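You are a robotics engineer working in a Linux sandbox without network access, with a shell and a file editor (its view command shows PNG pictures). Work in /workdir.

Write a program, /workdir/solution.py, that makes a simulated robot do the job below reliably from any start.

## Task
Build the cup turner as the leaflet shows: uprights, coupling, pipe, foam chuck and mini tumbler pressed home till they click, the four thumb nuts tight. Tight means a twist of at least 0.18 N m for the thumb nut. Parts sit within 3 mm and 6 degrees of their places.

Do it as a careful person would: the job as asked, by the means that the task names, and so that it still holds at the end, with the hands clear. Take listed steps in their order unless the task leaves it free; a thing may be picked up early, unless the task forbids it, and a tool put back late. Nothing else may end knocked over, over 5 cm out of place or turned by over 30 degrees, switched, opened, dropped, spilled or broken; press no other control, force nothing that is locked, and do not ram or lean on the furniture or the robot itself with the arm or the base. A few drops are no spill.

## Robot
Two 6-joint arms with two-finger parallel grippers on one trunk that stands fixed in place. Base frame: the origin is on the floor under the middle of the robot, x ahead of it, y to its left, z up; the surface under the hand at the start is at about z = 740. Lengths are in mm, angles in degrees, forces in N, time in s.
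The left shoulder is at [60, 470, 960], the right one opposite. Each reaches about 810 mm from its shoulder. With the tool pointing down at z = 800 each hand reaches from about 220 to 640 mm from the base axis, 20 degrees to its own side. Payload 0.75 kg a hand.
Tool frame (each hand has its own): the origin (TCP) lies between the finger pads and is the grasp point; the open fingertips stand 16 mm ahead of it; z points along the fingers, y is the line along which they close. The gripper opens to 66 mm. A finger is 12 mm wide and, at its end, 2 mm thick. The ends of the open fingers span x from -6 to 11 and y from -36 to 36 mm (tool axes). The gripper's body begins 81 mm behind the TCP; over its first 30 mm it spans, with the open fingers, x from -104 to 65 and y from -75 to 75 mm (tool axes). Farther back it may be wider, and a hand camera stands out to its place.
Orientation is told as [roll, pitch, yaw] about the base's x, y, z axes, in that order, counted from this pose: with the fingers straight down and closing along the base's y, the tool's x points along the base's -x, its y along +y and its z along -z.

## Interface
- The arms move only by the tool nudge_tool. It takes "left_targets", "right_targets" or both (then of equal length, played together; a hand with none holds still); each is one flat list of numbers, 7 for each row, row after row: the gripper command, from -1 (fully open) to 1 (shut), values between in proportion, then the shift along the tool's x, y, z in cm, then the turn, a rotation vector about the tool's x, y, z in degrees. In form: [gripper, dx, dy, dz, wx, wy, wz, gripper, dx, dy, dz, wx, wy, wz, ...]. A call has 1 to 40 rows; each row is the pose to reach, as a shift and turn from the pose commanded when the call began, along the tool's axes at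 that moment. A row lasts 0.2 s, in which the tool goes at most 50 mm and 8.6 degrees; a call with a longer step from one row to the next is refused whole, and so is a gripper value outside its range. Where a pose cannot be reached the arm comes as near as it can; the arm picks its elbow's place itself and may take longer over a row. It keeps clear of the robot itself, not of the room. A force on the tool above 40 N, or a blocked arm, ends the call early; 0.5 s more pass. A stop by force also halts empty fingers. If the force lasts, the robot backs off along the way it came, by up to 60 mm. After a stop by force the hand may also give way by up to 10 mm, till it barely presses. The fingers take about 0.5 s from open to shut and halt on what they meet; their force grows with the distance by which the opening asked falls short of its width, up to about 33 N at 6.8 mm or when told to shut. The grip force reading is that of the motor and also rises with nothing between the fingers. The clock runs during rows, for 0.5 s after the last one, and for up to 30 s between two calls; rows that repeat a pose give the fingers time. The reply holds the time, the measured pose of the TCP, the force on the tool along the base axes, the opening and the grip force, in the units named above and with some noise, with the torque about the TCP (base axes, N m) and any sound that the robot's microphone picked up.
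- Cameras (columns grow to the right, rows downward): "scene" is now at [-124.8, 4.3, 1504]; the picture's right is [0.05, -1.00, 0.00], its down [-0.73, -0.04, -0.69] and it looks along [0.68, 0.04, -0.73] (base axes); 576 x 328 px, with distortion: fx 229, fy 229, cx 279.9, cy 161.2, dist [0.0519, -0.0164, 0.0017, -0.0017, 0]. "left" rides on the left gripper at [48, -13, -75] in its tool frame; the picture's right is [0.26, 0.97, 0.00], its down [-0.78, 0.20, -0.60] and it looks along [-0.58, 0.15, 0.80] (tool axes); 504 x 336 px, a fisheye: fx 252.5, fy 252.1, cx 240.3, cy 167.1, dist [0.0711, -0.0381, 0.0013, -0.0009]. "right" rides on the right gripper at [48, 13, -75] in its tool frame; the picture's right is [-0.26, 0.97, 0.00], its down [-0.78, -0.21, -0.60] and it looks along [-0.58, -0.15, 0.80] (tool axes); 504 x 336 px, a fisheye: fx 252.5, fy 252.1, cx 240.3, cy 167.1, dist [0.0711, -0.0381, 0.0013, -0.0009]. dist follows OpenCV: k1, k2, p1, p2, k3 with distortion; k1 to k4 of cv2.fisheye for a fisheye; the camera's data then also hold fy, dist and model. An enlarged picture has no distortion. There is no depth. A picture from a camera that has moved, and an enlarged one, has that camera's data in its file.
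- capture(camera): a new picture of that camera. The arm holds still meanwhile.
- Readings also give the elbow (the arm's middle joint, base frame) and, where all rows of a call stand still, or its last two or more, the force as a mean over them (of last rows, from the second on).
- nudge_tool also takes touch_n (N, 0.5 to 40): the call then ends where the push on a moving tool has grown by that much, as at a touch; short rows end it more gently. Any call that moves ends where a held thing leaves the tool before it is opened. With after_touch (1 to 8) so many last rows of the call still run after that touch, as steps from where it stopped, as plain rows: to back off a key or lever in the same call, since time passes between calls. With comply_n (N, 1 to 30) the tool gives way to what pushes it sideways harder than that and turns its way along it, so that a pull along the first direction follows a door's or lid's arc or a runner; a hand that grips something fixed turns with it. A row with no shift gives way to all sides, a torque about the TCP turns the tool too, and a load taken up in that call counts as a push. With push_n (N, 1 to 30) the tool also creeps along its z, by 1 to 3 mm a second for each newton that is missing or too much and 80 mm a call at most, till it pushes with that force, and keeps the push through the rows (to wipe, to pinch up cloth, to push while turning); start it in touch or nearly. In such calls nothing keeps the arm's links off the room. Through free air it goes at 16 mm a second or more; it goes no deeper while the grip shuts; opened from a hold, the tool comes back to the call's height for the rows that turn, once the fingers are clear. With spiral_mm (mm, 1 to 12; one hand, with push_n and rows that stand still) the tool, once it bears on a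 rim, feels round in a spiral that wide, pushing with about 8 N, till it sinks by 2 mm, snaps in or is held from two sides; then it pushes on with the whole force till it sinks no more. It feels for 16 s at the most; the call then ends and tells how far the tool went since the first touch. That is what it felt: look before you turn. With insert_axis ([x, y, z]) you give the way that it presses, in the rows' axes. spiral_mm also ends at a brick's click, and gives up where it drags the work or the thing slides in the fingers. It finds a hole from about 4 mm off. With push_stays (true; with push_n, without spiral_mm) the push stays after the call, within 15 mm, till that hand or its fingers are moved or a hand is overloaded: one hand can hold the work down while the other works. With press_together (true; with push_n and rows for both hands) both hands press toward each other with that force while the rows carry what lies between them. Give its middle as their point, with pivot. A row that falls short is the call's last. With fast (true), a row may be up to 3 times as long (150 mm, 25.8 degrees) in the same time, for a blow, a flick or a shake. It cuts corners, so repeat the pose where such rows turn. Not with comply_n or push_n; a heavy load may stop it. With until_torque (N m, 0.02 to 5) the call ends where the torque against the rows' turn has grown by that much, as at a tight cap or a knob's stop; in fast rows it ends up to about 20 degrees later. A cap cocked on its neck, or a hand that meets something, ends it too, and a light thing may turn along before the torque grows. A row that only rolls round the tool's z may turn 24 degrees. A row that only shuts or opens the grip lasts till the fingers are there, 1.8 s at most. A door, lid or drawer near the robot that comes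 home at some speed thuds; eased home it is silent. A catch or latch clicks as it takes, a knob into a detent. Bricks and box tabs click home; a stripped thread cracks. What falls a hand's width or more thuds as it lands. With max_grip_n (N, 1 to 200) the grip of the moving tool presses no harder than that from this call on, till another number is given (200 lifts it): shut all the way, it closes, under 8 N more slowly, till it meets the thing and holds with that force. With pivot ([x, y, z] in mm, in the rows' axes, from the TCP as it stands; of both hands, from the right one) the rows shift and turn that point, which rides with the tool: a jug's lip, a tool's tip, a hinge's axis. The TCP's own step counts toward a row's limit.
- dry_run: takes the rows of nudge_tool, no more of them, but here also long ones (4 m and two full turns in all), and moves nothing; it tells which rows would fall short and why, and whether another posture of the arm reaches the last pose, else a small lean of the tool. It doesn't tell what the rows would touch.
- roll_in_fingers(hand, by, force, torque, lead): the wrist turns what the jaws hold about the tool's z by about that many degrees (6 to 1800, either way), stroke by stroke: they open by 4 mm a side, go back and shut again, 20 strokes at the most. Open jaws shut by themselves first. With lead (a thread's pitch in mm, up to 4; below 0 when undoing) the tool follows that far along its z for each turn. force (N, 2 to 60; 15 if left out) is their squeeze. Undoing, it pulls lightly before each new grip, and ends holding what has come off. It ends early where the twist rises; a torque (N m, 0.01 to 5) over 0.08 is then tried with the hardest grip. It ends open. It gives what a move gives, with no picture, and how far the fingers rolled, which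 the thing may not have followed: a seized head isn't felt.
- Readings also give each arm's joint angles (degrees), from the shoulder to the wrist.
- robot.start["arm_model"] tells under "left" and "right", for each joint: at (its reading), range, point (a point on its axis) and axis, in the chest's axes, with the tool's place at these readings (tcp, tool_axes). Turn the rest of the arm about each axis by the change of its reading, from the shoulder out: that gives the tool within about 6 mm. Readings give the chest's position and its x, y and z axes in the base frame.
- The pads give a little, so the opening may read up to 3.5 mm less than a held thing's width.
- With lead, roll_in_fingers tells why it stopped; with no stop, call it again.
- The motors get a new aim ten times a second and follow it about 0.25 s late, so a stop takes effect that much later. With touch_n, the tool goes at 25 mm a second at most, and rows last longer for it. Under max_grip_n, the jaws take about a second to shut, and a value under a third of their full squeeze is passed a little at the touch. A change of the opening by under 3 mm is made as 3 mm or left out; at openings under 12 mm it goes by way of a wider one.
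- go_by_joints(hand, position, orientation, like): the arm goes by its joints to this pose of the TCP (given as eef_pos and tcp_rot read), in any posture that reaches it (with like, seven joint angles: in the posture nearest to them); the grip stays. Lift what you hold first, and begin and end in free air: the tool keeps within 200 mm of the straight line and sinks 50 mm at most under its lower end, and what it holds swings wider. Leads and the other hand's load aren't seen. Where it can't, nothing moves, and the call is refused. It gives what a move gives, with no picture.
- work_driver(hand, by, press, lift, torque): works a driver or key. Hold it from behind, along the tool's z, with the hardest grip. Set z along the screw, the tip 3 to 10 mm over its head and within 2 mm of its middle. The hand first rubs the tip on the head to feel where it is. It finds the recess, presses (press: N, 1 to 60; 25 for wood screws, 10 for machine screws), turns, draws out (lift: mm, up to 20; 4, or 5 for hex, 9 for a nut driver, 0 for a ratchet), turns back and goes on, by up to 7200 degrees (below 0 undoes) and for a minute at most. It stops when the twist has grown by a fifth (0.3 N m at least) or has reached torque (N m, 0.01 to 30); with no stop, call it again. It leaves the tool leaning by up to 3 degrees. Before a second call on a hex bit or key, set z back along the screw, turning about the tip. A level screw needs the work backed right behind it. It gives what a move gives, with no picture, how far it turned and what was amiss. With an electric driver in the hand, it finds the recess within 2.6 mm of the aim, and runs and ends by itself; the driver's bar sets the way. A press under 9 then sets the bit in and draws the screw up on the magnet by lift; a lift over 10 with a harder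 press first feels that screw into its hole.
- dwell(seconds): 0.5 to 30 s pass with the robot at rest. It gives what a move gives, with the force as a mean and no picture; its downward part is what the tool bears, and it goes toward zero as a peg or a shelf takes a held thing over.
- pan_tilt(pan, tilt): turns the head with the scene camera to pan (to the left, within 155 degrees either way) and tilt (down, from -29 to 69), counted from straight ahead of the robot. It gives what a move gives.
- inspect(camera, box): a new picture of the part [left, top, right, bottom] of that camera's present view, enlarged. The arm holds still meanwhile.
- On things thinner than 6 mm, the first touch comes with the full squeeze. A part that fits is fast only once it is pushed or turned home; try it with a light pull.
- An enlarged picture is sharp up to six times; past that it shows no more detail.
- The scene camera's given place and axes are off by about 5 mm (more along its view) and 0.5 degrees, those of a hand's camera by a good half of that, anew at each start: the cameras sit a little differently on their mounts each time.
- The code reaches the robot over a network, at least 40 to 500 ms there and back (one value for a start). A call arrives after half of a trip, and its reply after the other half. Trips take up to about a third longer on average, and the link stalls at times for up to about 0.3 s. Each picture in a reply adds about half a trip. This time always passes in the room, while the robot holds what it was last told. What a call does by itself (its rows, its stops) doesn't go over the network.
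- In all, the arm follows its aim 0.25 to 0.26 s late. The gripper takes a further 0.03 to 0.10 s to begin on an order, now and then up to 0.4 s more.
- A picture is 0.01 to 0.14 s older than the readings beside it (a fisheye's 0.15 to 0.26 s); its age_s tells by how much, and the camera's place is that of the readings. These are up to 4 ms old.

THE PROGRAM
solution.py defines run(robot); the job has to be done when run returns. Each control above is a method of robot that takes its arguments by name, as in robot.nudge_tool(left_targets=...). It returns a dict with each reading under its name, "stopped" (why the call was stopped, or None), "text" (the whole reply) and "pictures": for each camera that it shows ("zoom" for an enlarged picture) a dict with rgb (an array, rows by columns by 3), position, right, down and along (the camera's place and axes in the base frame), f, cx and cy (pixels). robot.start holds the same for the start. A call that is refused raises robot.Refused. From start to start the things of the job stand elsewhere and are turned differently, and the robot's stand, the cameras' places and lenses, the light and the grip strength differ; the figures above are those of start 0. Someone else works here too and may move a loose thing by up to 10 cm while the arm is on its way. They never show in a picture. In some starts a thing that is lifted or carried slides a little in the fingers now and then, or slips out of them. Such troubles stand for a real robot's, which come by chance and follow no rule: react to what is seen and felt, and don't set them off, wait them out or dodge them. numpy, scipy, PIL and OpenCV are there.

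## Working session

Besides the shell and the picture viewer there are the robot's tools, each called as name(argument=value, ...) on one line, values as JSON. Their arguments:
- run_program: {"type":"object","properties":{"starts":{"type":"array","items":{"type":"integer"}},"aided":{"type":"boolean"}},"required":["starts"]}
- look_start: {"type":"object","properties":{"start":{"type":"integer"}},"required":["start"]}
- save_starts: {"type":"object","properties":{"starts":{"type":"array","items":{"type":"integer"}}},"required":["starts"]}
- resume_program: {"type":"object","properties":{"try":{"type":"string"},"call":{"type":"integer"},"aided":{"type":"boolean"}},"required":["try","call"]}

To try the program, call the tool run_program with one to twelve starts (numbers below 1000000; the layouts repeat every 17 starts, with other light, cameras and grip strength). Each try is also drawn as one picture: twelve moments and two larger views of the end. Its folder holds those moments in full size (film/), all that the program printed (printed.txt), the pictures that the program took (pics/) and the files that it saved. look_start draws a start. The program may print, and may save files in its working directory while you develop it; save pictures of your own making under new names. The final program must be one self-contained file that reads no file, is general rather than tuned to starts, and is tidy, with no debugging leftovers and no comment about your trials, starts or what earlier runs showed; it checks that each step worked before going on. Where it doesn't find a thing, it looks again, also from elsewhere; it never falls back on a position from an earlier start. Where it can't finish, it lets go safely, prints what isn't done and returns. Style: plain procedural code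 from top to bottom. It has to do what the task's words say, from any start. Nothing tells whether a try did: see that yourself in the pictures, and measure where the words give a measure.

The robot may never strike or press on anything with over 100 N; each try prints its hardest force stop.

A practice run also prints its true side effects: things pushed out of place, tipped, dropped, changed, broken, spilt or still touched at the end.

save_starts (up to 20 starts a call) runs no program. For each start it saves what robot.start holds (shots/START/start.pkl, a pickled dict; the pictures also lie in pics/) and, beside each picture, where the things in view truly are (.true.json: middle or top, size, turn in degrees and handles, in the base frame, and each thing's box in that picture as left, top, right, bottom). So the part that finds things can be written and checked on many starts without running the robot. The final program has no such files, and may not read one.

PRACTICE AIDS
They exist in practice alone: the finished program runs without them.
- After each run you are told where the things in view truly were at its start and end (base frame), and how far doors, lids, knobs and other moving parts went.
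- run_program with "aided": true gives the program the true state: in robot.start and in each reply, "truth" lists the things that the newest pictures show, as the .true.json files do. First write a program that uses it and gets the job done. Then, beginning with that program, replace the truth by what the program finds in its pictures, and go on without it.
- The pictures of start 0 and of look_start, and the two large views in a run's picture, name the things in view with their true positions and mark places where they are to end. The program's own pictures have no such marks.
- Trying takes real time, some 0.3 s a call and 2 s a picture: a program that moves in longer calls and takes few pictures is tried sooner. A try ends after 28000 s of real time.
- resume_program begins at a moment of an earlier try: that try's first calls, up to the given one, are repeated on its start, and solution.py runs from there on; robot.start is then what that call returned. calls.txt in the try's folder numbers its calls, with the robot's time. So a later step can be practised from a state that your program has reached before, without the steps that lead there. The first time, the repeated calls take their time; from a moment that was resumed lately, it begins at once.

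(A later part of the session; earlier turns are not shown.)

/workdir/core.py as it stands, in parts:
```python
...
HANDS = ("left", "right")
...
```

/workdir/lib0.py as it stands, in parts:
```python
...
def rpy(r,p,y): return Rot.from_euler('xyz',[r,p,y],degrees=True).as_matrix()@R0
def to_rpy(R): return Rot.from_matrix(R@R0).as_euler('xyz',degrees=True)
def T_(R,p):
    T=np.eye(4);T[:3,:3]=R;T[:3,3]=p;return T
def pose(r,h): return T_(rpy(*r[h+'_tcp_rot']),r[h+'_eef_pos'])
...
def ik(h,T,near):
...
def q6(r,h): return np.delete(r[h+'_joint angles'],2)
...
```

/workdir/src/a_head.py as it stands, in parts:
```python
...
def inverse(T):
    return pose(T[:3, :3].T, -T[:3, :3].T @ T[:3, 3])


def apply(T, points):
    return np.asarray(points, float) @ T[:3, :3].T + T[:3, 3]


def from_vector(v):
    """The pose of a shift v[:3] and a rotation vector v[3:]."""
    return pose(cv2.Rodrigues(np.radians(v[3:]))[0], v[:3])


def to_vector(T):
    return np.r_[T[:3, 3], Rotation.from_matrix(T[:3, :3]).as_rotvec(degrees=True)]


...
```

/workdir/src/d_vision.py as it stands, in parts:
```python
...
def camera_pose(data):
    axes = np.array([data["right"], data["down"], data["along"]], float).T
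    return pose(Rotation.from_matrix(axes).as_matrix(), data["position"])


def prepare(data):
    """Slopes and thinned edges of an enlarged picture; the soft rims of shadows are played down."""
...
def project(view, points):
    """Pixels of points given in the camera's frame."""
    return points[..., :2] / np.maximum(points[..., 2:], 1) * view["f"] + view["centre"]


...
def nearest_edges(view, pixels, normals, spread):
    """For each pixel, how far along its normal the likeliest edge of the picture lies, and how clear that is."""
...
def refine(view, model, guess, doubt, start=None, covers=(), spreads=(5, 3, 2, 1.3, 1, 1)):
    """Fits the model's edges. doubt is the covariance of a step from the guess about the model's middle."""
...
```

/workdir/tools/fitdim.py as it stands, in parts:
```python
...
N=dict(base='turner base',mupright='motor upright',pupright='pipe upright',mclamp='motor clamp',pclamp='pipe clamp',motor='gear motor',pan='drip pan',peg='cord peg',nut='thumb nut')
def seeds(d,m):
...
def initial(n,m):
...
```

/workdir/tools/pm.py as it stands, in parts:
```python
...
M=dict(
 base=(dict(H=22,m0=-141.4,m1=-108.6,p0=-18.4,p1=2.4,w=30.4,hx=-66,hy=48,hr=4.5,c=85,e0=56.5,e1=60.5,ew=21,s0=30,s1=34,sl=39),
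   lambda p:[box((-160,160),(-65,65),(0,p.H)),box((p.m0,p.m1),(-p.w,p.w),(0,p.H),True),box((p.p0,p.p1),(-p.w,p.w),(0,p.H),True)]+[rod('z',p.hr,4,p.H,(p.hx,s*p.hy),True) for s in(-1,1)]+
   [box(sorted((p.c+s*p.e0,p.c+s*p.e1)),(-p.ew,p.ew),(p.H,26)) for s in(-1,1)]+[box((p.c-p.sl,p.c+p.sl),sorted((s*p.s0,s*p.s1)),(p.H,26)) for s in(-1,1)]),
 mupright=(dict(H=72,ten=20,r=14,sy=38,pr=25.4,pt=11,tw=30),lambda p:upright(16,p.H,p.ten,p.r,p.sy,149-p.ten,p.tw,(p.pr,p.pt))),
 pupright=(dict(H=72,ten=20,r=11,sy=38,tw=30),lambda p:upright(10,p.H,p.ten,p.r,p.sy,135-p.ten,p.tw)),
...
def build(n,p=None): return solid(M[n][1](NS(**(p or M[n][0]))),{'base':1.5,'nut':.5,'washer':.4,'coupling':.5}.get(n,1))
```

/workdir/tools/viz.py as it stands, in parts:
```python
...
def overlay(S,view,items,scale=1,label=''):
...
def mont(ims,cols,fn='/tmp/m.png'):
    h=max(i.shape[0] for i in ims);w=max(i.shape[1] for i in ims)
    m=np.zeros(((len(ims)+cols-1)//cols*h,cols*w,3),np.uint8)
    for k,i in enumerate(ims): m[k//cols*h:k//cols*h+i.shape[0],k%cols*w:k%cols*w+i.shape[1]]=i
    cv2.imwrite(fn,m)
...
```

View /tmp/m.png

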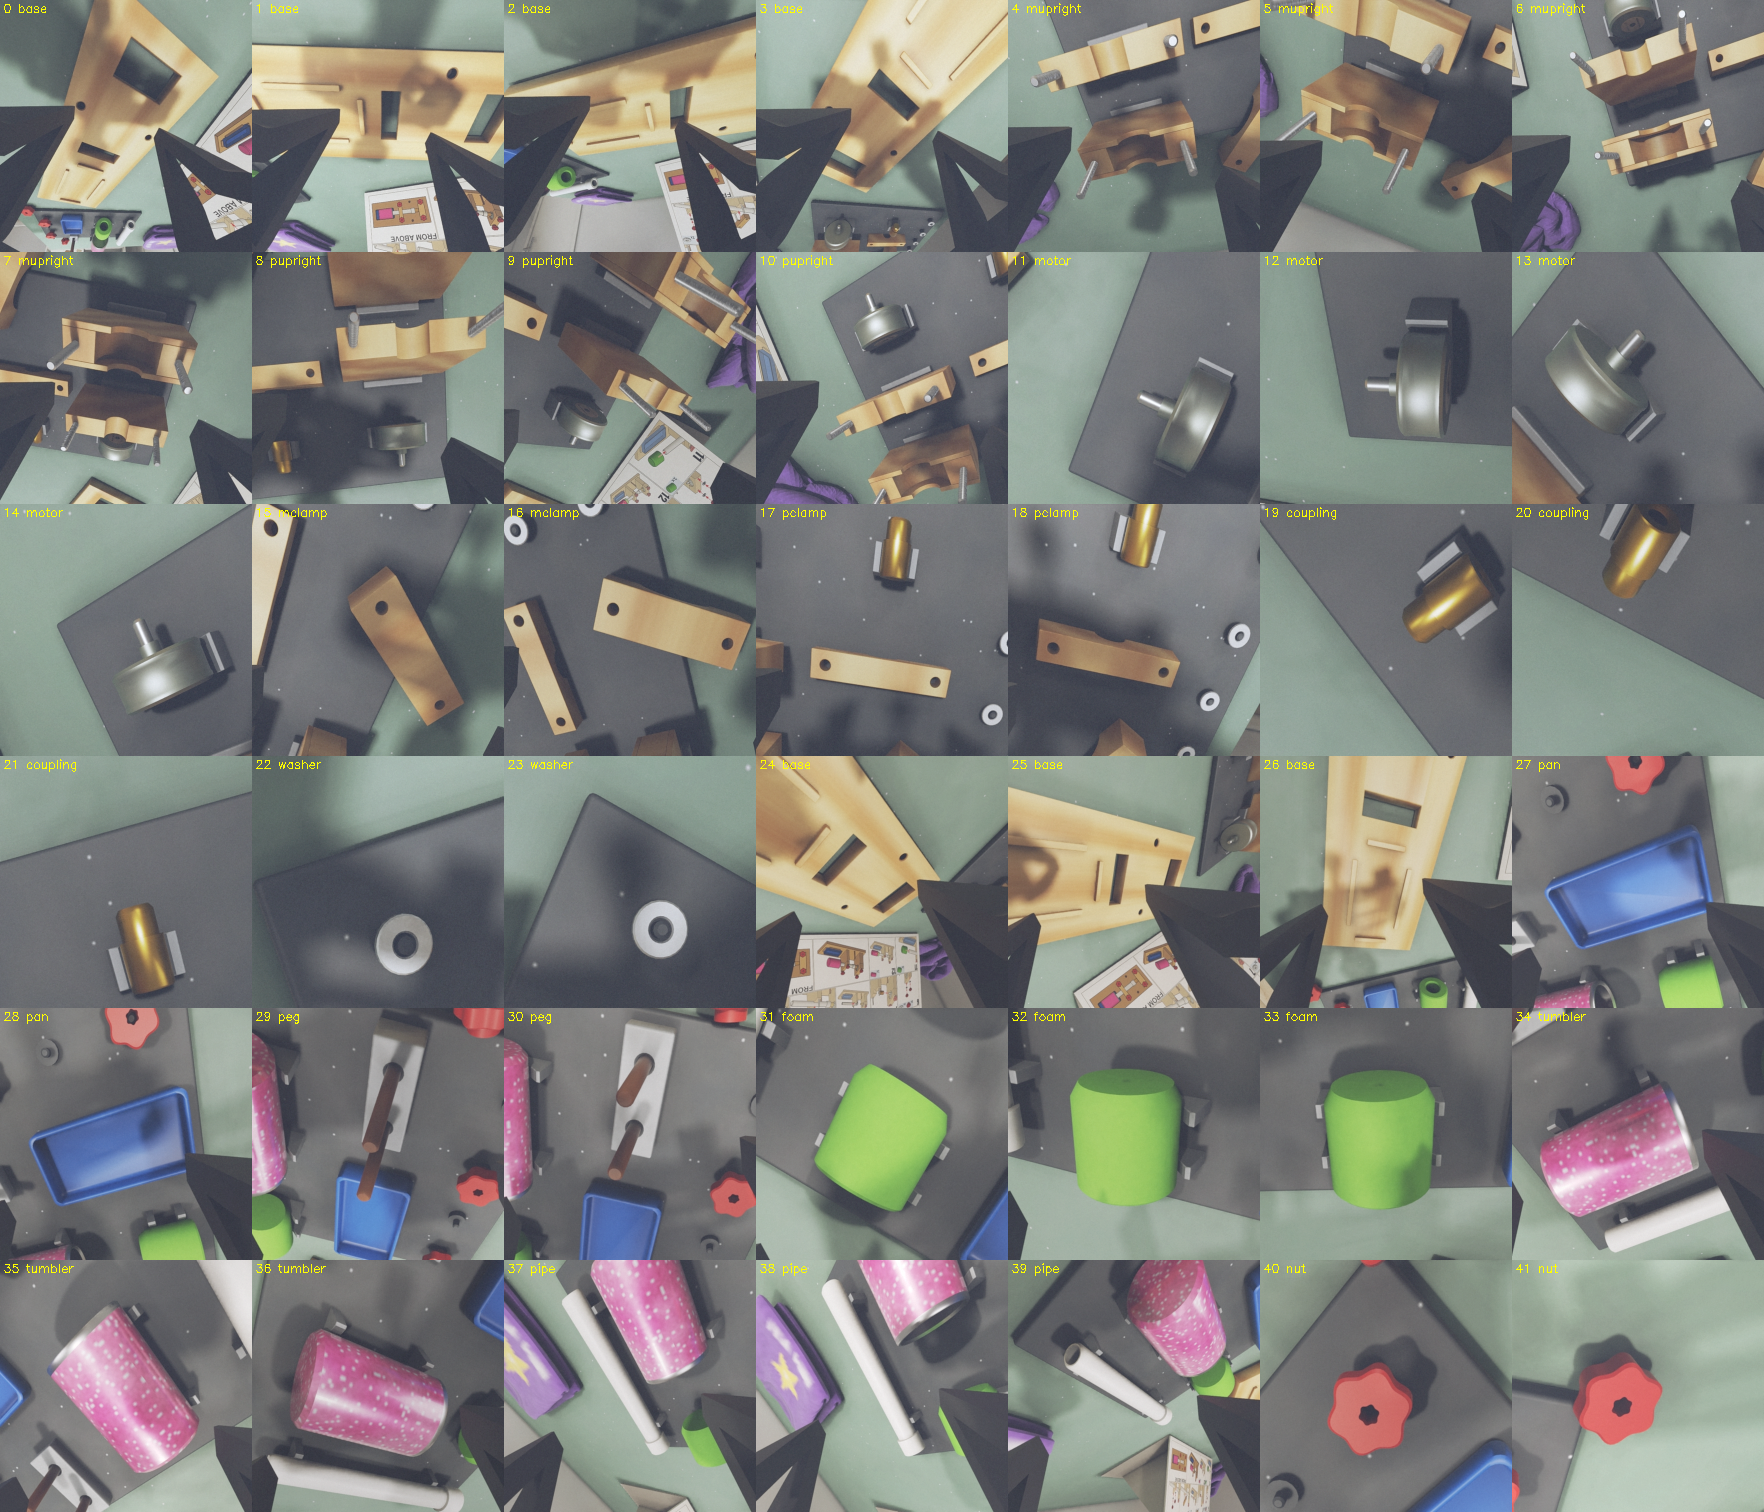

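```bash
cd /workdir; export OMP_NUM_THREADS=1; cat > tools/kin1.py <<'E'
from fitdim import *
import lib0
M['base'][0].update(H=21.5,m0=-141.4,m1=-108.6,p0=-18.4,p1=2.5,w=30.35,hx=-65.5,hy=48,hr=4.3,c=85,e0=56.8,e1=61.8,ew=21.6,s0=30,s1=35,sl=39.6)
M['mupright'][0].update(H=74,ten=20.5,r=14.1,sy=40,pr=25.7,pt=11.7)
M['pupright'][0].update(H=74.5,ten=20.5,r=11.2,sy=40)
M['mclamp'][0].update(r=25.7,sy=40,hr=3.75); M['pclamp'][0].update(r=11.3,sy=40,hr=3.75)
out=[]
for n in ('base','mupright','pupright','mclamp','pclamp','pan'):
    m=build(n)
    for a,v,f,d in initial(n,m):
        t={t['name']:t for t in d['truth']}[N[n]]
        if t['tilt']>3 or f['score']<.35: continue
        W=seeds(d,m)[0]
        f=refine(v,m,f['pose'],np.diag([15,15,15,5,5,5])**2.,spreads=(2,1.5,1,1))
        C=W@inverse(f['pose'])
        e=to_vector(inverse(v['camera'])@C)
        out.append(dict(a=a,n=n,h=d['h'],q=lib0.q6(d['r'],d['h']),T=lib0.pose(d['r'],d['h']),cam=v['camera'],W=W,f=f,mid=m['middle']))
        print(a,n,d['h'],round(f['score'],2),e.round(1),lib0.q6(d['r'],d['h']))
pickle.dump(out,open('/tmp/kin1.pkl','wb'))
print(d['truth'][:2])
E
python tools/kin1.py | sort -t: -k1,1n -s | head -90
```

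```text
0:3 base left 0.4 [-0.1 12.1  3.4  2.9  2.6 -0.5] [ 4.150e+01  5.520e+01  4.420e+01 -1.000e-01  8.150e+01  1.308e+02]
0:24 base right 0.75 [ 2.3  1.7 -2.1 -0.7  1.9 -1.7] [51.9 43.6 66.5  6.6 38.7 14. ]
0:25 base right 0.68 [ 2.   0.4 -2.5 -0.6  1.7 -1.7] [41.9 39.1 78.9 37.5 40.3 20. ]
0:26 base right 0.74 [-0.7  1.6 -3.2  0.9  1.6 -2.1] [ 53.8  49.   51.   -4.3  65.6 146. ]
0:6 mupright left 0.45 [-15.3   1.   -3.6   2.5   0.6  -2.3] [-13.9  22.3  74.4  14.9  88.9  42.6]
0:10 pupright left 0.46 [-8.1  1.2 -0.8  2.   1.  -4.1] [ 1.6  8.3 98.8  9.2 65.5 46. ]
0:17 pclamp left 0.62 [-5.1 16.8  2.1  8.1  2.6 -1.5] [  4.5   0.2 109.8   5.4  71.1  84.3]
0:18 pclamp left 0.82 [-5.3 13.2  6.3  7.   4.6  1.5] [ 16.6  17.5  86.8  -7.4  90.2 107.6]
0:27 pan right 0.53 [ 1.  -6.5 -4.1 -1.9  1.8 -1.6] [43.9 21.3 97.1 -8.6 63.9 62.2]
[{'name': 'turner base', 'centre': [449.0, 60.0, 753.0], 'size': [320.0, 130.0, 26.0], 'yaw': 146.0, 'tilt': 0, 'foot_top_z': [740.0, 766.0]}, {'name': 'motor clamp', 'centre': [413.0, 488.0, 767.0], 'size': [32.0, 100.0, 36.0], 'yaw': -89.0, 'tilt': 0, 'foot_top_z': [749.0, 785.0]}]
8:0 base left 0.64 [-1.7  0.4 -3.3 -1.5 -2.   4.5] [ 47.3  50.1  55.6 -20.7  68.9  44.2]
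8:3 base left 0.68 [-2.3  0.8 -4.1 -1.8 -2.8  3.9] [ 57.3  48.9  60.7 -34.2  68.9  81.6]
8:24 base right 0.75 [ 0.6  0.7  3.2  0.3  0.9 -1.6] [ 38.1  46.1  57.1  26.9  53.9 -39.3]
8:25 base right 0.54 [-0.7  2.4  8.  -0.4  1.1 -0.9] [ 57.9  21.7 106.1 -42.5  19.3  17.3]
8:26 base right 0.61 [ 1.8  1.2  1.2 -0.1  1.2 -1.2] [ 59.9  29.1  89.5 -21.2  36.9  38.7]
8:8 pupright left 0.6 [-4.2 -1.2 -1.7  0.2 -0.1  4.2] [  0.   46.6  41.    7.9 101.9  -5.6]
8:9 pupright left 0.4 [-3.6 -3.5 -1.9 -1.6 -1.6  1.2] [  9.6  44.   41.6  -2.5  97.5 124.8]
8:17 pclamp left 0.38 [ 2.9  0.7 -5.1  2.  -2.6  1.2] [   3.8   12.3   97.5   -2.8   72.1 -100.4]
8:18 pclamp left 0.39 [ 7.2 13.6  6.1  2.  -3.6  1.2] [ 5.9 11.6 96.3 -0.1 74.9 96.9]
8:27 pan right 0.65 [ 0.9 -3.8  3.6  0.   1.  -1.3] [ 25.2   8.2 126.4  38.5  25.8  37. ]
8:28 pan right 0.54 [ 2.1  4.3 -1.2  1.   0.4 -1.1] [ 43.6  25.7  86.8 -14.8  68.4 112.6]
14:0 base left 0.54 [ 0.5  7.3  0.1  2.1  1.6 -2.8] [ 53.9  55.3  54.1 -31.5  47.2  61.6]
14:2 base left 0.37 [ 7.6  6.3 -1.8  0.5  0.3 -2.7] [ 58.1  53.4  60.8 -30.1  29.9  28.5]
14:24 base right 0.8 [-3.6  2.8  2.   1.7  3.6 -1.2] [  26.5   34.8   78.9   33.2   47.5 -100.8]
14:25 base right 0.59 [-4.9 -2.4  2.6 -1.1  0.8 -3.4] [25.1 26.8 95.  34.2 36.2 80.6]
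14:26 base right 0.7 [-5.7  4.8 -1.3  2.1 -0.4 -2.8] [ 52.8  50.4  51.2 -38.3  89.1 -18. ]
14:4 mupright left 0.62 [-2.5 -8.3  5.2 -4.2 -0.9 -0.5] [ 26.4  56.   31.8 -30.4  94.9 -88.9]
14:5 mupright left 0.47 [-3.3 -4.5 -1.5 -0.6  0.8 -3.4] [ 19.9  14.2 103.3 -30.8  36.1 -42.8]
14:6 mupright left 0.51 [ 5.2  1.8  0.5  1.5 -3.1 -2.5] [ 17.2  47.7  35.4 -10.   92.7  14.9]
14:7 mupright left 0.52 [ 0.4  2.8  0.7  0.4  0.3 -3.7] [13.3 14.  96.  -4.  45.   4.6]
14:8 pupright left 0.64 [ 0.6 -5.5  2.3 -1.5 -2.2 -3.1] [25.6 35.6 58.6 -8.2 83.8 -7.9]
14:9 pupright left 0.65 [-3.8  9.  -5.8  2.5 -1.1 -2.3] [ 8.8 32.1 69.3 21.9 74.3 48.2]
14:10 pupright left 0.56 [-3.  -2.   0.6 -2.  -1.2 -2. ] [ 27.6  31.8  64.8 -13.9  80.4 -46.6]
14:27 pan right 0.45 [-13.1  -8.3  -7.7  -2.1   2.3  -0.6] [ 16.5  25.8  90.3  -2.8  73.1 -17.6]
14:28 pan right 0.49 [ -8.2  -4.3 -11.3  -1.5   4.1  -0.5] [   4.1   -2.2  134.2   23.6   27.7 -103.3]
15:0 base left 0.73 [-2.5 -0.6 -3.9 -1.2  0.6 -2.1] [ 44.6  57.3  39.   -0.3  74.7 -32. ]
15:1 base left 0.49 [-6.5  2.7 -3.4  1.6  2.4 -1.3] [ 41.3  41.4  73.   13.6  57.9 122.3]
15:2 base left 0.58 [-4.1 -2.4 -3.6 -1.7  1.5 -1.8] [ 46.9  40.2  76.5   0.4  65.7 -69.9]
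15:3 base left 0.67 [-2.9 -1.7 -2.9 -1.4  0.7 -1.8] [ 50.3  55.2  41.9  -9.4  81.1 -52. ]
15:24 base right 0.62 [ 0.   3.  -9.6 -1.6 -0.4  0.1] [ 51.9  39.2  70.4 -10.9  48.  -52.3]
15:25 base right 0.76 [ -3.2   3.  -12.8   1.7  -0.5  -0. ] [ 67.7  43.5  66.8 -32.3  52.  147.4]
15:26 base right 0.7 [ -2.3   2.4 -13.4   1.5  -0.9  -0.4] [ 71.7  43.5  62.8 -26.8  54.9 158.4]
15:4 mupright left 0.7 [-3.8  2.1 -0.9  1.8  1.  -2.1] [-2.5 20.2 81.   1.1 76.6 95.2]
15:5 mupright left 0.62 [-3.9  1.7  2.6  2.6  0.5 -1. ] [ 19.5  48.3  41.5 -28.8 110.5  87.1]
15:6 mupright left 0.6 [-0.5 -1.1 -4.3 -1.3  2.1 -1.6] [-21.4  11.7 100.3  25.8  63.6 -80.9]
15:7 mupright left 0.54 [ 0.2 -2.  -0.2  0.7 -0.6 -2.7] [ 14.9  20.5  78.4 -19.   87.5  30.8]
15:8 pupright left 0.73 [-2.1 -5.2 -2.2 -1.6  0.4 -2.6] [ 10.5  15.8  86.   -5.8  73.7 -17.3]
15:9 pupright left 0.54 [-7.1  4.4 -4.9 -0.4  1.1 -2.2] [ -2.2 -20.8 137.   29.2  30.3  54.9]
15:10 pupright left 0.69 [-0.8 -0.2 -0.1  0.3 -0.4 -2.5] [ 10.   32.8  56.4  -3.4 101.5  18.3]
15:15 mclamp left 0.94 [-2.3 -4.2 -3.2 -2.2  1.2 -1.2] [-11.8  25.8  75.7   4.2  98.4 -75.4]
15:16 mclamp left 0.63 [-6.7  9.2  5.1  2.8  0.9 -2.6] [  7.4  -0.5 113.   -7.1  71.3  31.2]
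15:17 pclamp left 0.92 [-2.6 -3.8 -3.  -1.8  0.9 -2.5] [  7.4  -4.4 115.1  -1.9  66.9 -49.3]
15:18 pclamp left 0.9 [-4.8 -3.4 -0.9 -1.7  0.5 -2.2] [ 36.8   2.9 113.7 -28.8  72.3 -57.2]
15:27 pan right 0.55 [-14.7   7.3  -9.6   0.7   2.1   1.5] [41.9 21.5 97.6 -5.5 58.6 90.2]
15:28 pan right 0.66 [  4.7   0.7 -10.5  -1.4  -0.1  -0.1] [ 39.7  26.8  88.6  -6.7  69.3 -27.8]
```

```bash
cd /workdir; cat > solution.py <<'E'
import sys; sys.path.insert(0,'/workdir')
from lib0 import *
def run(robot):
    rng=np.random.default_rng(int(robot.start['left_eef_pos'][0]*10))
    out=[]
    robot.go_by_joints(hand='left',position=[220,430,1100],orientation=[0,0,0])
    r=robot.go_by_joints(hand='right',position=[220,-430,1100],orientation=[0,0,0])
    robot.pan_tilt(pan=0,tilt=50)
    r=robot.capture(camera='scene'); tr=r['truth']
    c=np.array([t for t in tr if t['name']=='turner base'][0]['centre'])
    for h in ('left','right'):
      s=1 if h=='right' else -1
      for n in range(36):
        for k in range(30000):
            az=rng.uniform(0,360); le=rng.uniform(0,85); yaw=rng.uniform(-180,180)
            R=Rot.from_rotvec(np.radians(le)*np.array([np.cos(np.radians(az)),np.sin(np.radians(az)),0])).as_matrix()@rpy(0,0,yaw)
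            d=rng.uniform(200,380)
            p=c-R@(np.array([48,13*s,-75])+d*unit(np.array([-.62,-.15*s,.77])+rng.normal(0,.1,3)))
            q=ik(h,T_(R,p),np.array([20,20,90,0,60,0.]))
            body=p+np.array([[x,y,z] for x in (-104,65) for y in (-75,75) for z in(-81,-135)])@R.T
            if q is not None and p[2]>880 and body[:,2].min()>920 and body[:,0].max()<c[0]+60 and p[0]<c[0]+60 and p[0]>200 and -100<s*-p[1]<300 and q[1]<60 and q[2]>20 and q[2]<160 and -100<q[4]<120 and abs(q[5])<165 and abs(q[3])<130: break
        else: print('none'); continue
        try: r=robot.go_by_joints(hand=h,position=list(p),orientation=list(to_rpy(R)),like=list(np.insert(q,2,0)))
        except robot.Refused as e: print('refused',str(e)[:60]); continue
        r=robot.dwell(seconds=0.5)
        z=robot.inspect(camera=h,box=[72,0,408,336])
        out.append(dict(name='base',h=h,r=r,c=c,cmd=T_(R,p),pics=[z['pictures']['zoom']],truth=tr))
      robot.go_by_joints(hand=h,position=[220,-430*s,1100],orientation=[0,0,0])
    pickle.dump(out,open('data.pkl','wb'))
def unit(v): return v/np.linalg.norm(v)
E
python - <<'E'
import pickle,cv2,numpy as np,sys
sys.path[:0]=['/workdir','/workdir/tools']; import viz
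D=pickle.load(open('/workdir/runs/009_start4/data.pkl','rb'))
print([(i,d['name'],d['h'],len(d['pics']),d['r'][d['h']+'_gripper_width']) for i,d in enumerate(D)])
ims=[]
for i in range(4,12):
  for p in D[i]['pics']:
    im=(255*(p['rgb'][:,:,::-1]/255.)**0.6).astype(np.uint8); cv2.putText(im,str(i),(3,12),0,.4,(0,255,255)); ims.append(im)
viz.mont(ims[:12],4)
E
```

```text
[(0, 'side', 'right', 1, 66.1), (1, 'side', 'right', 1, 66.1), (2, 'side', 'right', 1, 0.0), (3, 'side', 'right', 1, 0.0), (4, 'fing', 'left', 1, 66.1), (5, 'fing', 'left', 1, 45.9), (6, 'fing', 'left', 1, 26.0), (7, 'fing', 'left', 1, 10.1), (8, 'fing', 'right', 1, 66.1), (9, 'fing', 'right', 1, 45.9), (10, 'fing', 'right', 1, 26.0), (11, 'fing', 'right', 1, 10.1)]
```

run_program(starts=[1,3,6,9], aided=true)

```text
start 1: the program ran to its end; ended at 253 s after 222 calls; force stops 0; side effects: none; picture: runs/010_start1/film.png
truly, at the start (base frame, mm): turner base middle [459.0, 58.0, 753.0], turned 15.0 degrees; motor clamp middle [415.0, 490.0, 767.0], turned -90.0 degrees; thick washer middle [323.0, 491.0, 760.0], turned 90.0 degrees; thick washer middle [323.0, 437.0, 760.0], turned 90.0 degrees; pipe clamp middle [415.0, 418.0, 760.0], turned -90.0 degrees; thick washer middle [323.0, 383.0, 760.0], turned 90.0 degrees; thick washer middle [323.0, 329.0, 760.0], turned 90.0 degrees; gear motor middle [535.0, 341.0, 777.0], turned 179.0 degrees; drip pan middle [387.0, -209.0, 758.0], turned -87.0 degrees; cord peg middle [393.0, -315.0, 786.0], turned 93.0 degrees; cord peg middle [396.0, -351.0, 786.0], turned 93.0 degrees; motor upright middle [535.0, 490.0, 823.0], turned -90.0 degrees; thumb nut middle [309.0, -161.0, 757.0], turned 130.0 degrees; thumb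 nut middle [307.0, -220.0, 757.0], turned -91.0 degrees; pipe upright middle [535.0, 418.0, 816.0], turned -90.0 degrees; thumb nut middle [322.0, -290.0, 762.0], turned 93.0 degrees
truly, at the end (base frame, mm): turner base middle [459.0, 58.0, 753.0], turned 15.0 degrees; motor clamp middle [415.0, 490.0, 767.0], turned -90.0 degrees; thick washer middle [323.0, 491.0, 760.0], turned 90.0 degrees; thick washer middle [323.0, 437.0, 760.0], turned 90.0 degrees; pipe clamp middle [415.0, 418.0, 760.0], turned -90.0 degrees; thick washer middle [323.0, 383.0, 760.0], turned 90.0 degrees; thick washer middle [323.0, 329.0, 760.0], turned 90.0 degrees; gear motor middle [535.0, 341.0, 777.0], turned 179.0 degrees; drip pan middle [387.0, -209.0, 758.0], turned -87.0 degrees; cord peg middle [393.0, -315.0, 786.0], turned 93.0 degrees; cord peg middle [396.0, -351.0, 786.0], turned 93.0 degrees; motor upright middle [535.0, 490.0, 823.0], turned -90.0 degrees; thumb nut middle [309.0, -161.0, 757.0], turned 130.0 degrees; thumb nut middle [307.0, -220.0, 757.0], turned -91.0 degrees; pipe upright middle [535.0, 418.0, 816.0], turned -90.0 degrees; thumb nut middle [322.0, -290.0, 762.0], turned 93.0 degrees

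start 3: the program ran to its end; ended at 254 s after 222 calls; force stops 0; side effects: none; picture: runs/010_start3/film.png
truly, at the start (base frame, mm): turner base middle [449.0, -3.0, 753.0], turned -13.0 degrees; motor clamp middle [415.0, 440.0, 767.0], turned -90.0 degrees; thick washer middle [323.0, 441.0, 760.0], turned 90.0 degrees; thick washer middle [323.0, 387.0, 760.0], turned 90.0 degrees; pipe clamp middle [418.0, 389.0, 760.0], turned -96.0 degrees; thick washer middle [323.0, 333.0, 760.0], turned 90.0 degrees; thick washer middle [323.0, 279.0, 760.0], turned 90.0 degrees; gear motor middle [535.0, 291.0, 777.0], turned 179.0 degrees; drip pan middle [397.0, -265.0, 758.0], turned -91.0 degrees; cord peg middle [395.0, -371.0, 786.0], turned 89.0 degrees; cord peg middle [394.0, -407.0, 786.0], turned 89.0 degrees; motor upright middle [535.0, 440.0, 823.0], turned -90.0 degrees; thumb nut middle [328.0, -232.0, 762.0], turned 89.0 degrees; thumb nut middle [327.0, -286.0, 762.0], turned 89.0 degrees; pipe upright middle [535.0, 368.0, 816.0], turned -90.0 degrees; thumb nut middle [342.0, -374.0, 757.0], turned -37.0 degrees
truly, at the end (base frame, mm): turner base middle [449.0, -3.0, 753.0], turned -13.0 degrees; motor clamp middle [415.0, 440.0, 767.0], turned -90.0 degrees; thick washer middle [323.0, 441.0, 760.0], turned 90.0 degrees; thick washer middle [323.0, 387.0, 760.0], turned 90.0 degrees; pipe clamp middle [418.0, 389.0, 760.0], turned -96.0 degrees; thick washer middle [323.0, 333.0, 760.0], turned 90.0 degrees; thick washer middle [323.0, 279.0, 760.0], turned 90.0 degrees; gear motor middle [535.0, 291.0, 777.0], turned 179.0 degrees; drip pan middle [397.0, -265.0, 758.0], turned -91.0 degrees; cord peg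 middle [395.0, -371.0, 786.0], turned 89.0 degrees; cord peg middle [394.0, -407.0, 786.0], turned 89.0 degrees; motor upright middle [535.0, 440.0, 823.0], turned -90.0 degrees; thumb nut middle [328.0, -232.0, 762.0], turned 89.0 degrees; thumb nut middle [327.0, -286.0, 762.0], turned 89.0 degrees; pipe upright middle [535.0, 368.0, 816.0], turned -90.0 degrees; thumb nut middle [342.0, -374.0, 757.0], turned -37.0 degrees

start 6: the program ran to its end; ended at 275 s after 222 calls; force stops 0; side effects: none; picture: runs/010_start6/film.png
truly, at the start (base frame, mm): turner base middle [462.0, 27.0, 753.0], turned -154.0 degrees; motor clamp middle [414.0, 476.0, 767.0], turned -112.0 degrees; thick washer middle [322.0, 449.0, 760.0], turned 89.0 degrees; thick washer middle [321.0, 395.0, 760.0], turned 89.0 degrees; pipe clamp middle [413.0, 375.0, 760.0], turned -91.0 degrees; thick washer middle [321.0, 341.0, 760.0], turned 89.0 degrees; thick washer middle [320.0, 287.0, 760.0], turned 89.0 degrees; gear motor middle [532.0, 297.0, 777.0], turned 178.0 degrees; drip pan middle [422.0, -249.0, 758.0], turned -101.0 degrees; cord peg middle [403.0, -354.0, 786.0], turned 79.0 degrees; cord peg middle [396.0, -389.0, 786.0], turned 79.0 degrees; motor upright middle [534.0, 446.0, 823.0], turned -91.0 degrees; thumb nut middle [373.0, -182.0, 757.0], turned 52.0 degrees; thumb nut middle [353.0, -243.0, 758.0], turned -169.0 degrees; pipe upright middle [533.0, 374.0, 816.0], turned -91.0 degrees; thumb nut middle [361.0, -346.0, 757.0], turned -19.0 degrees
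truly, at the end (base frame, mm): turner base middle [462.0, 27.0, 753.0], turned -154.0 degrees; motor clamp middle [414.0, 476.0, 767.0], turned -112.0 degrees; thick washer middle [322.0, 449.0, 760.0], turned 89.0 degrees; thick washer middle [321.0, 395.0, 760.0], turned 89.0 degrees; pipe clamp middle [413.0, 375.0, 760.0], turned -91.0 degrees; thick washer middle [321.0, 341.0, 760.0], turned 89.0 degrees; thick washer middle [320.0, 287.0, 760.0], turned 89.0 degrees; gear motor middle [532.0, 297.0, 777.0], turned 178.0 degrees; drip pan middle [422.0, -249.0, 758.0], turned -101.0 degrees; cord peg middle [403.0, -354.0, 786.0], turned 79.0 degrees; cord peg middle [396.0, -389.0, 786.0], turned 79.0 degrees; motor upright middle [534.0, 446.0, 823.0], turned -91.0 degrees; thumb nut middle [373.0, -182.0, 757.0], turned 52.0 degrees; thumb nut middle [353.0, -243.0, 758.0], turned -169.0 degrees; pipe upright middle [533.0, 374.0, 816.0], turned -91.0 degrees; thumb nut middle [361.0, -346.0, 757.0], turned -19.0 degrees

start 9: the program ran to its end; ended at 317 s after 222 calls; force stops 0; side effects: none; picture: runs/010_start9/film.png
truly, at the start (base frame, mm): turner base middle [481.0, 89.0, 753.0], turned -15.0 degrees; motor clamp middle [428.0, 477.0, 764.0], turned -29.0 degrees; thick washer middle [323.0, 441.0, 760.0], turned 90.0 degrees; thick washer middle [323.0, 387.0, 760.0], turned 90.0 degrees; pipe clamp middle [415.0, 368.0, 760.0], turned -90.0 degrees; thick washer middle [323.0, 333.0, 760.0], turned 90.0 degrees; thick washer middle [323.0, 279.0, 760.0], turned 90.0 degrees; gear motor middle [535.0, 291.0, 777.0], turned 179.0 degrees; drip pan middle [424.0, -253.0, 758.0], turned -94.0 degrees; cord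 peg middle [416.0, -359.0, 786.0], turned 86.0 degrees; cord peg middle [414.0, -394.0, 786.0], turned 86.0 degrees; motor upright middle [535.0, 440.0, 823.0], turned -90.0 degrees; thumb nut middle [317.0, -182.0, 751.0], turned -63.0 degrees; thumb nut middle [313.0, -269.0, 753.0], turned 61.0 degrees; pipe upright middle [535.0, 368.0, 816.0], turned -90.0 degrees; thumb nut middle [303.0, -352.0, 754.0], turned -15.0 degrees
truly, at the end (base frame, mm): turner base middle [481.0, 89.0, 753.0], turned -15.0 degrees; motor clamp middle [428.0, 477.0, 764.0], turned -29.0 degrees; thick washer middle [323.0, 441.0, 760.0], turned 90.0 degrees; thick washer middle [323.0, 387.0, 760.0], turned 90.0 degrees; pipe clamp middle [415.0, 368.0, 760.0], turned -90.0 degrees; thick washer middle [323.0, 333.0, 760.0], turned 90.0 degrees; thick washer middle [323.0, 279.0, 760.0], turned 90.0 degrees; gear motor middle [535.0, 291.0, 777.0], turned 179.0 degrees; drip pan middle [424.0, -253.0, 758.0], turned -94.0 degrees; cord peg middle [416.0, -359.0, 786.0], turned 86.0 degrees; cord peg middle [414.0, -394.0, 786.0], turned 86.0 degrees; motor upright middle [535.0, 440.0, 823.0], turned -90.0 degrees; thumb nut middle [317.0, -182.0, 751.0], turned -63.0 degrees; thumb nut middle [313.0, -269.0, 753.0], turned 61.0 degrees; pipe upright middle [535.0, 368.0, 816.0], turned -90.0 degrees; thumb nut middle [303.0, -352.0, 754.0], turned -15.0 degrees
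```

View /tmp/m.png

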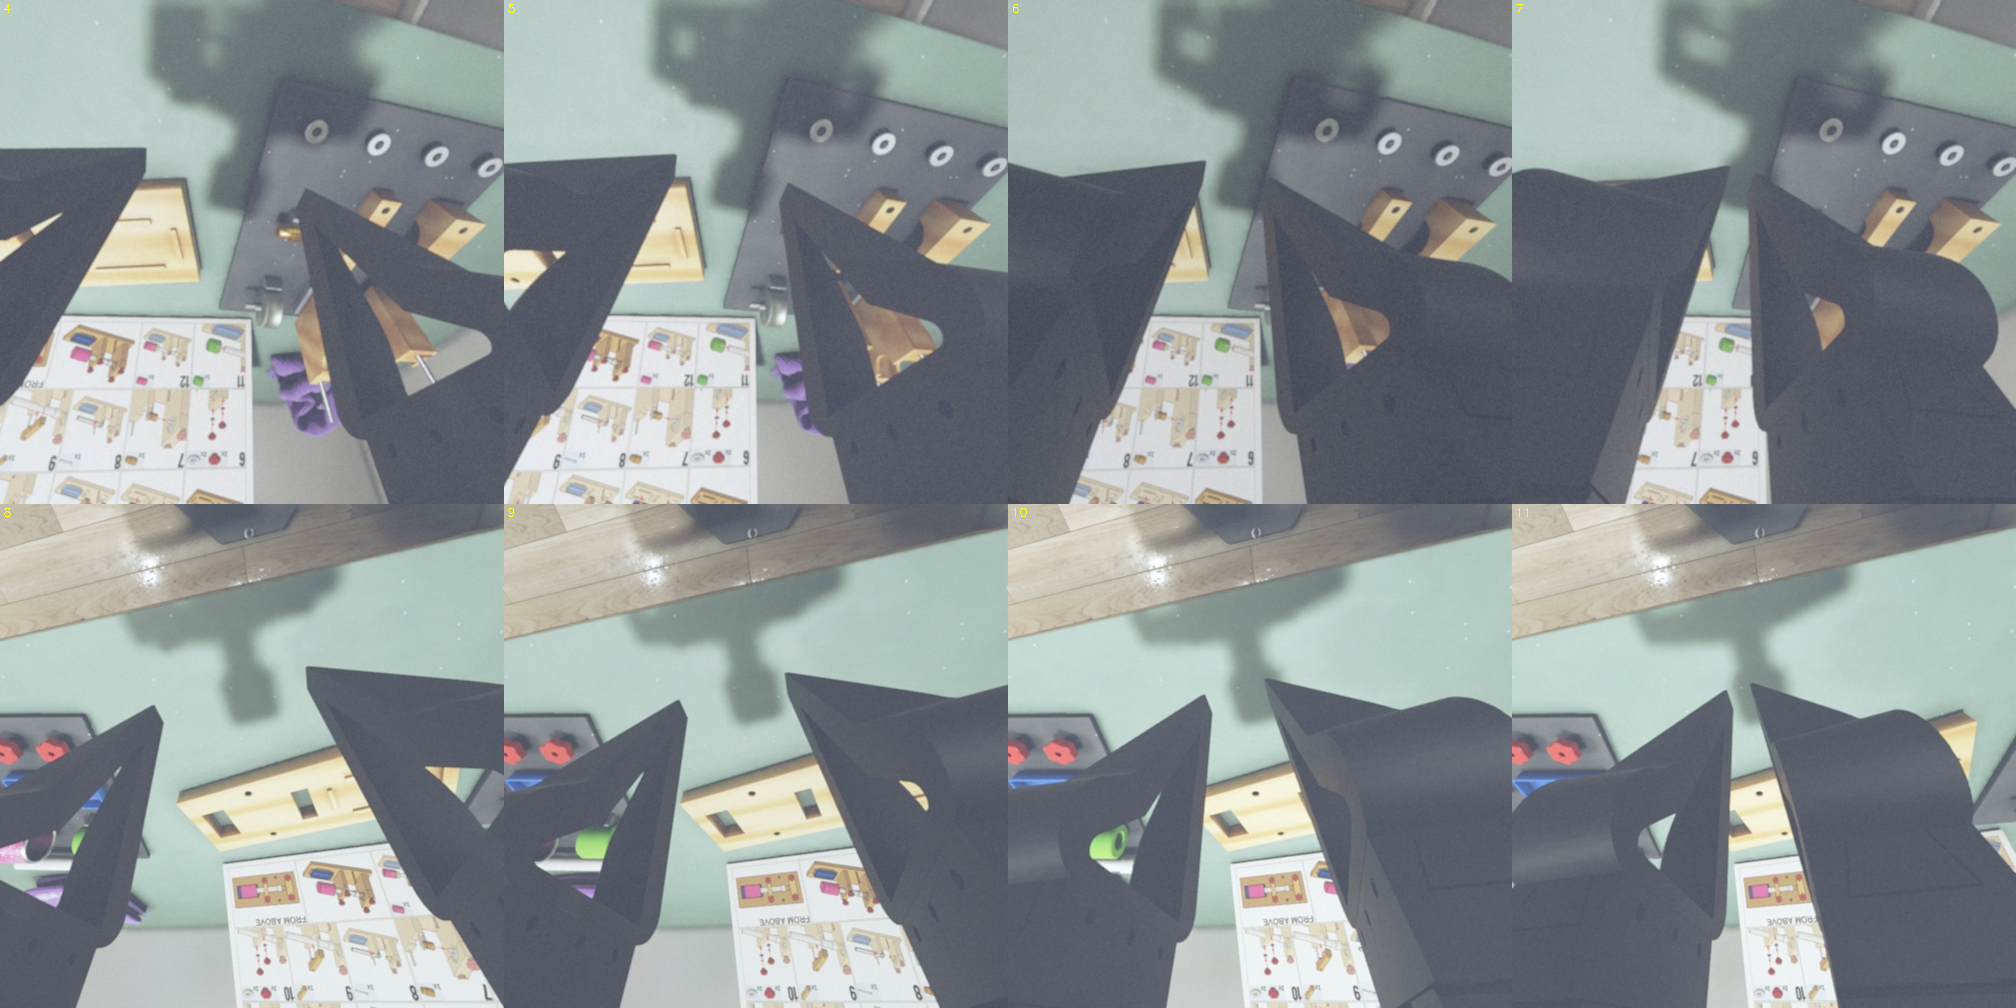

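```bash
cd /workdir; export OMP_NUM_THREADS=1; cat > tools/fing.py <<'E'
from pm import *
import pickle,lib0,viz,core
from scipy.optimize import least_squares
V=[]
D=pickle.load(open('runs/009_start4/data.pkl','rb'))
for d in D[4:12]: V.append((('4',d['h']),d))
for s in (1,3,6,9):
    D=pickle.load(open(f'runs/010_start{s}/data.pkl','rb'))
    for h in HANDS:
        for d in [d for d in D if d['h']==h][:36:7]: V.append(((str(s),h),d))
keys=sorted({k for k,_ in V}); 
def mount(h):
    C=[to_vector(inverse(lib0.pose(d['r'],h))@camera_pose(d['pics'][0])) for k,d in V if k[1]==h]
    return from_vector(np.mean(C,0))
MT={h:mount(h) for h in HANDS}; print({h:to_vector(MT[h]).round(2) for h in HANDS})
views=[prepare(d['pics'][0]) for k,d in V]
# shape: xp0,xm0,y0,t0, sxp, sxm, sin, sout, sxo
p0=np.array([5.5,-5.5,0,1.5,.28,-.28,.09,.39,.28])
def lines(p,w):
    xp,xm,y0,t0,sxp,sxm,si,so,sxo=p; L=[]; u=np.linspace(2,42,21)
    for s in(-1,1):
        y=w/2+y0
        L+=[np.c_[xp+sxo*u,s*(y+t0+so*u),16-u],np.c_[xm+sxm*u,s*(y+si*u),16-u],np.c_[xp+sxp*u,s*(y+si*u),16-u],np.c_[np.linspace(xm+1,xp-1,21),np.full(21,s*y),np.full(21,16)]]
    return np.array(L)
x=np.r_[p0,np.zeros(6*len(keys))]
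def pix(x,i):
    k,d=V[i]; j=9+6*keys.index(k); C=MT[k[1]]@from_vector(x[j:j+6])
    return project(views[i],apply(inverse(C),lines(x[:9],d['r'][k[1]+'_gripper_width'])))
for sp in (9,7,5,3,2,1.5,1,1):
    A=[]
    for i in range(len(V)):
        P=pix(x,i); n=unit(np.gradient(P,axis=1))[...,::-1]*[1,-1]; w=np.ones(P.shape[:2])
        for f in (0,4):
            # silhouette of the inner face: whichever edge lies farther inward
            a,b=P[f+1,-1]-P[f+1,0],P[f+2,-1]-P[f+1,0]; c=(a[0]*b[1]-a[1]*b[0])*(1 if f==0 else -1)
            w[f+2]=c<0; w[f+1]=c>0
            if abs(c)<2000: w[f+1]=w[f+2]=0
            if np.linalg.norm(P[f+3,0]-P[f+3,-1])<8 or c<0: w[f+3]=0
        P=P.reshape(-1,2);n=n.reshape(-1,2);w=w.ravel()*np.all((P>5)&(P<498),1)
        g,c=nearest_edges(views[i],P,n,sp); A.append((P+g[:,None]*n,n,w*c))
    def res(x):
        R=[((pix(x,i).reshape(-1,2)-Q)*n).sum(1)*w for i,(Q,n,w) in enumerate(A)]
        return np.r_[np.concatenate(R),(x[9:].reshape(-1,6)/[3,3,3,.3,.3,.3]).ravel()*.7,(x[0]+x[1])*3]
    o=least_squares(res,x,loss='cauchy',f_scale=sp*.5,max_nfev=8); x=o.x
    print(sp,x[:9].round(3),np.median(np.abs(o.fun[o.fun!=0])).round(2))
for k,e in zip(keys,x[9:].reshape(-1,6)): print(k,e.round(2))
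ims=[]
for i in (0,2,3,4,6,8,14,21):
    im=viz.overlay(core,views[i],[])
    for p,w in zip(pix(x,i).reshape(-1,2),A[i][2]):
        if w>.1 and 0<p[0]<503 and 0<p[1]<503: im[int(p[1]+.5),int(p[0]+.5)]=(0,0,255)
    ims.append(im[100:400])
viz.mont(ims,4)
E
python tools/fing.py
```

```text
{'left': array([ 48.14, -12.98, -74.22, -31.16, -24.01,  72.42]), 'right': array([ 48.06,  12.85, -74.3 , -25.67, -33.37, 100.8 ])}
9 [ 6.479 -3.335  0.368  1.721  0.28  -0.362  0.107  0.415  0.218] 0.2
7 [ 4.394 -5.11   0.14   2.395  0.28  -0.356  0.099  0.414  0.213] 0.09
5 [  4.765  -4.686   0.1     2.485 -19.414  -0.361   0.099   0.42    0.209] 0.08
3 [ 7.751000e+00 -7.751000e+00  2.530000e-01  2.299000e+00 -2.311400e+01
  3.069756e+03  1.800000e-01  4.170000e-01  2.080000e-01] 0.08
2 [ 7.723000e+00 -7.750000e+00  5.420000e-01  2.291000e+00 -2.311400e+01
  3.069756e+03  1.720000e-01  4.130000e-01  2.090000e-01] 0.22
1.5 [ 7.846000e+00 -7.779000e+00  4.240000e-01  2.152000e+00 -2.311500e+01
  3.069756e+03  1.060000e-01  4.240000e-01  2.050000e-01] 0.18
1 [ 7.846000e+00 -7.779000e+00  4.240000e-01  2.152000e+00 -2.311500e+01
  3.069756e+03  1.060000e-01  4.240000e-01  2.050000e-01] 0.17
1 [ 7.846000e+00 -7.779000e+00  4.240000e-01  2.152000e+00 -2.311500e+01
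  3.069756e+03  1.060000e-01  4.240000e-01  2.050000e-01] 0.17
('1', 'left') [ 1.57  1.15  3.22  0.34 -0.86 -0.01]
('1', 'right') [-0.83  0.36 -2.52  0.43 -0.32 -0.18]
('3', 'left') [-2.24 -0.71 -6.62  0.04 -0.25 -0.13]
('3', 'right') [-1.78 -1.85 -1.2  -0.06  0.27  0.11]
('4', 'left') [2.53 3.87 3.44 0.06 0.15 0.17]
('4', 'right') [ 0.05 -0.85  0.78  0.36 -0.02  0.06]
('6', 'left') [ 2.56 -0.6   1.64  0.12 -0.27  0.02]
('6', 'right') [-1.14 -0.32  0.67 -0.32 -0.74  0.06]
('9', 'left') [-1.46 -1.47 -2.83 -0.25  0.33  0.07]
('9', 'right') [-1.04  1.84  2.75 -0.06  0.04 -0.16]
```

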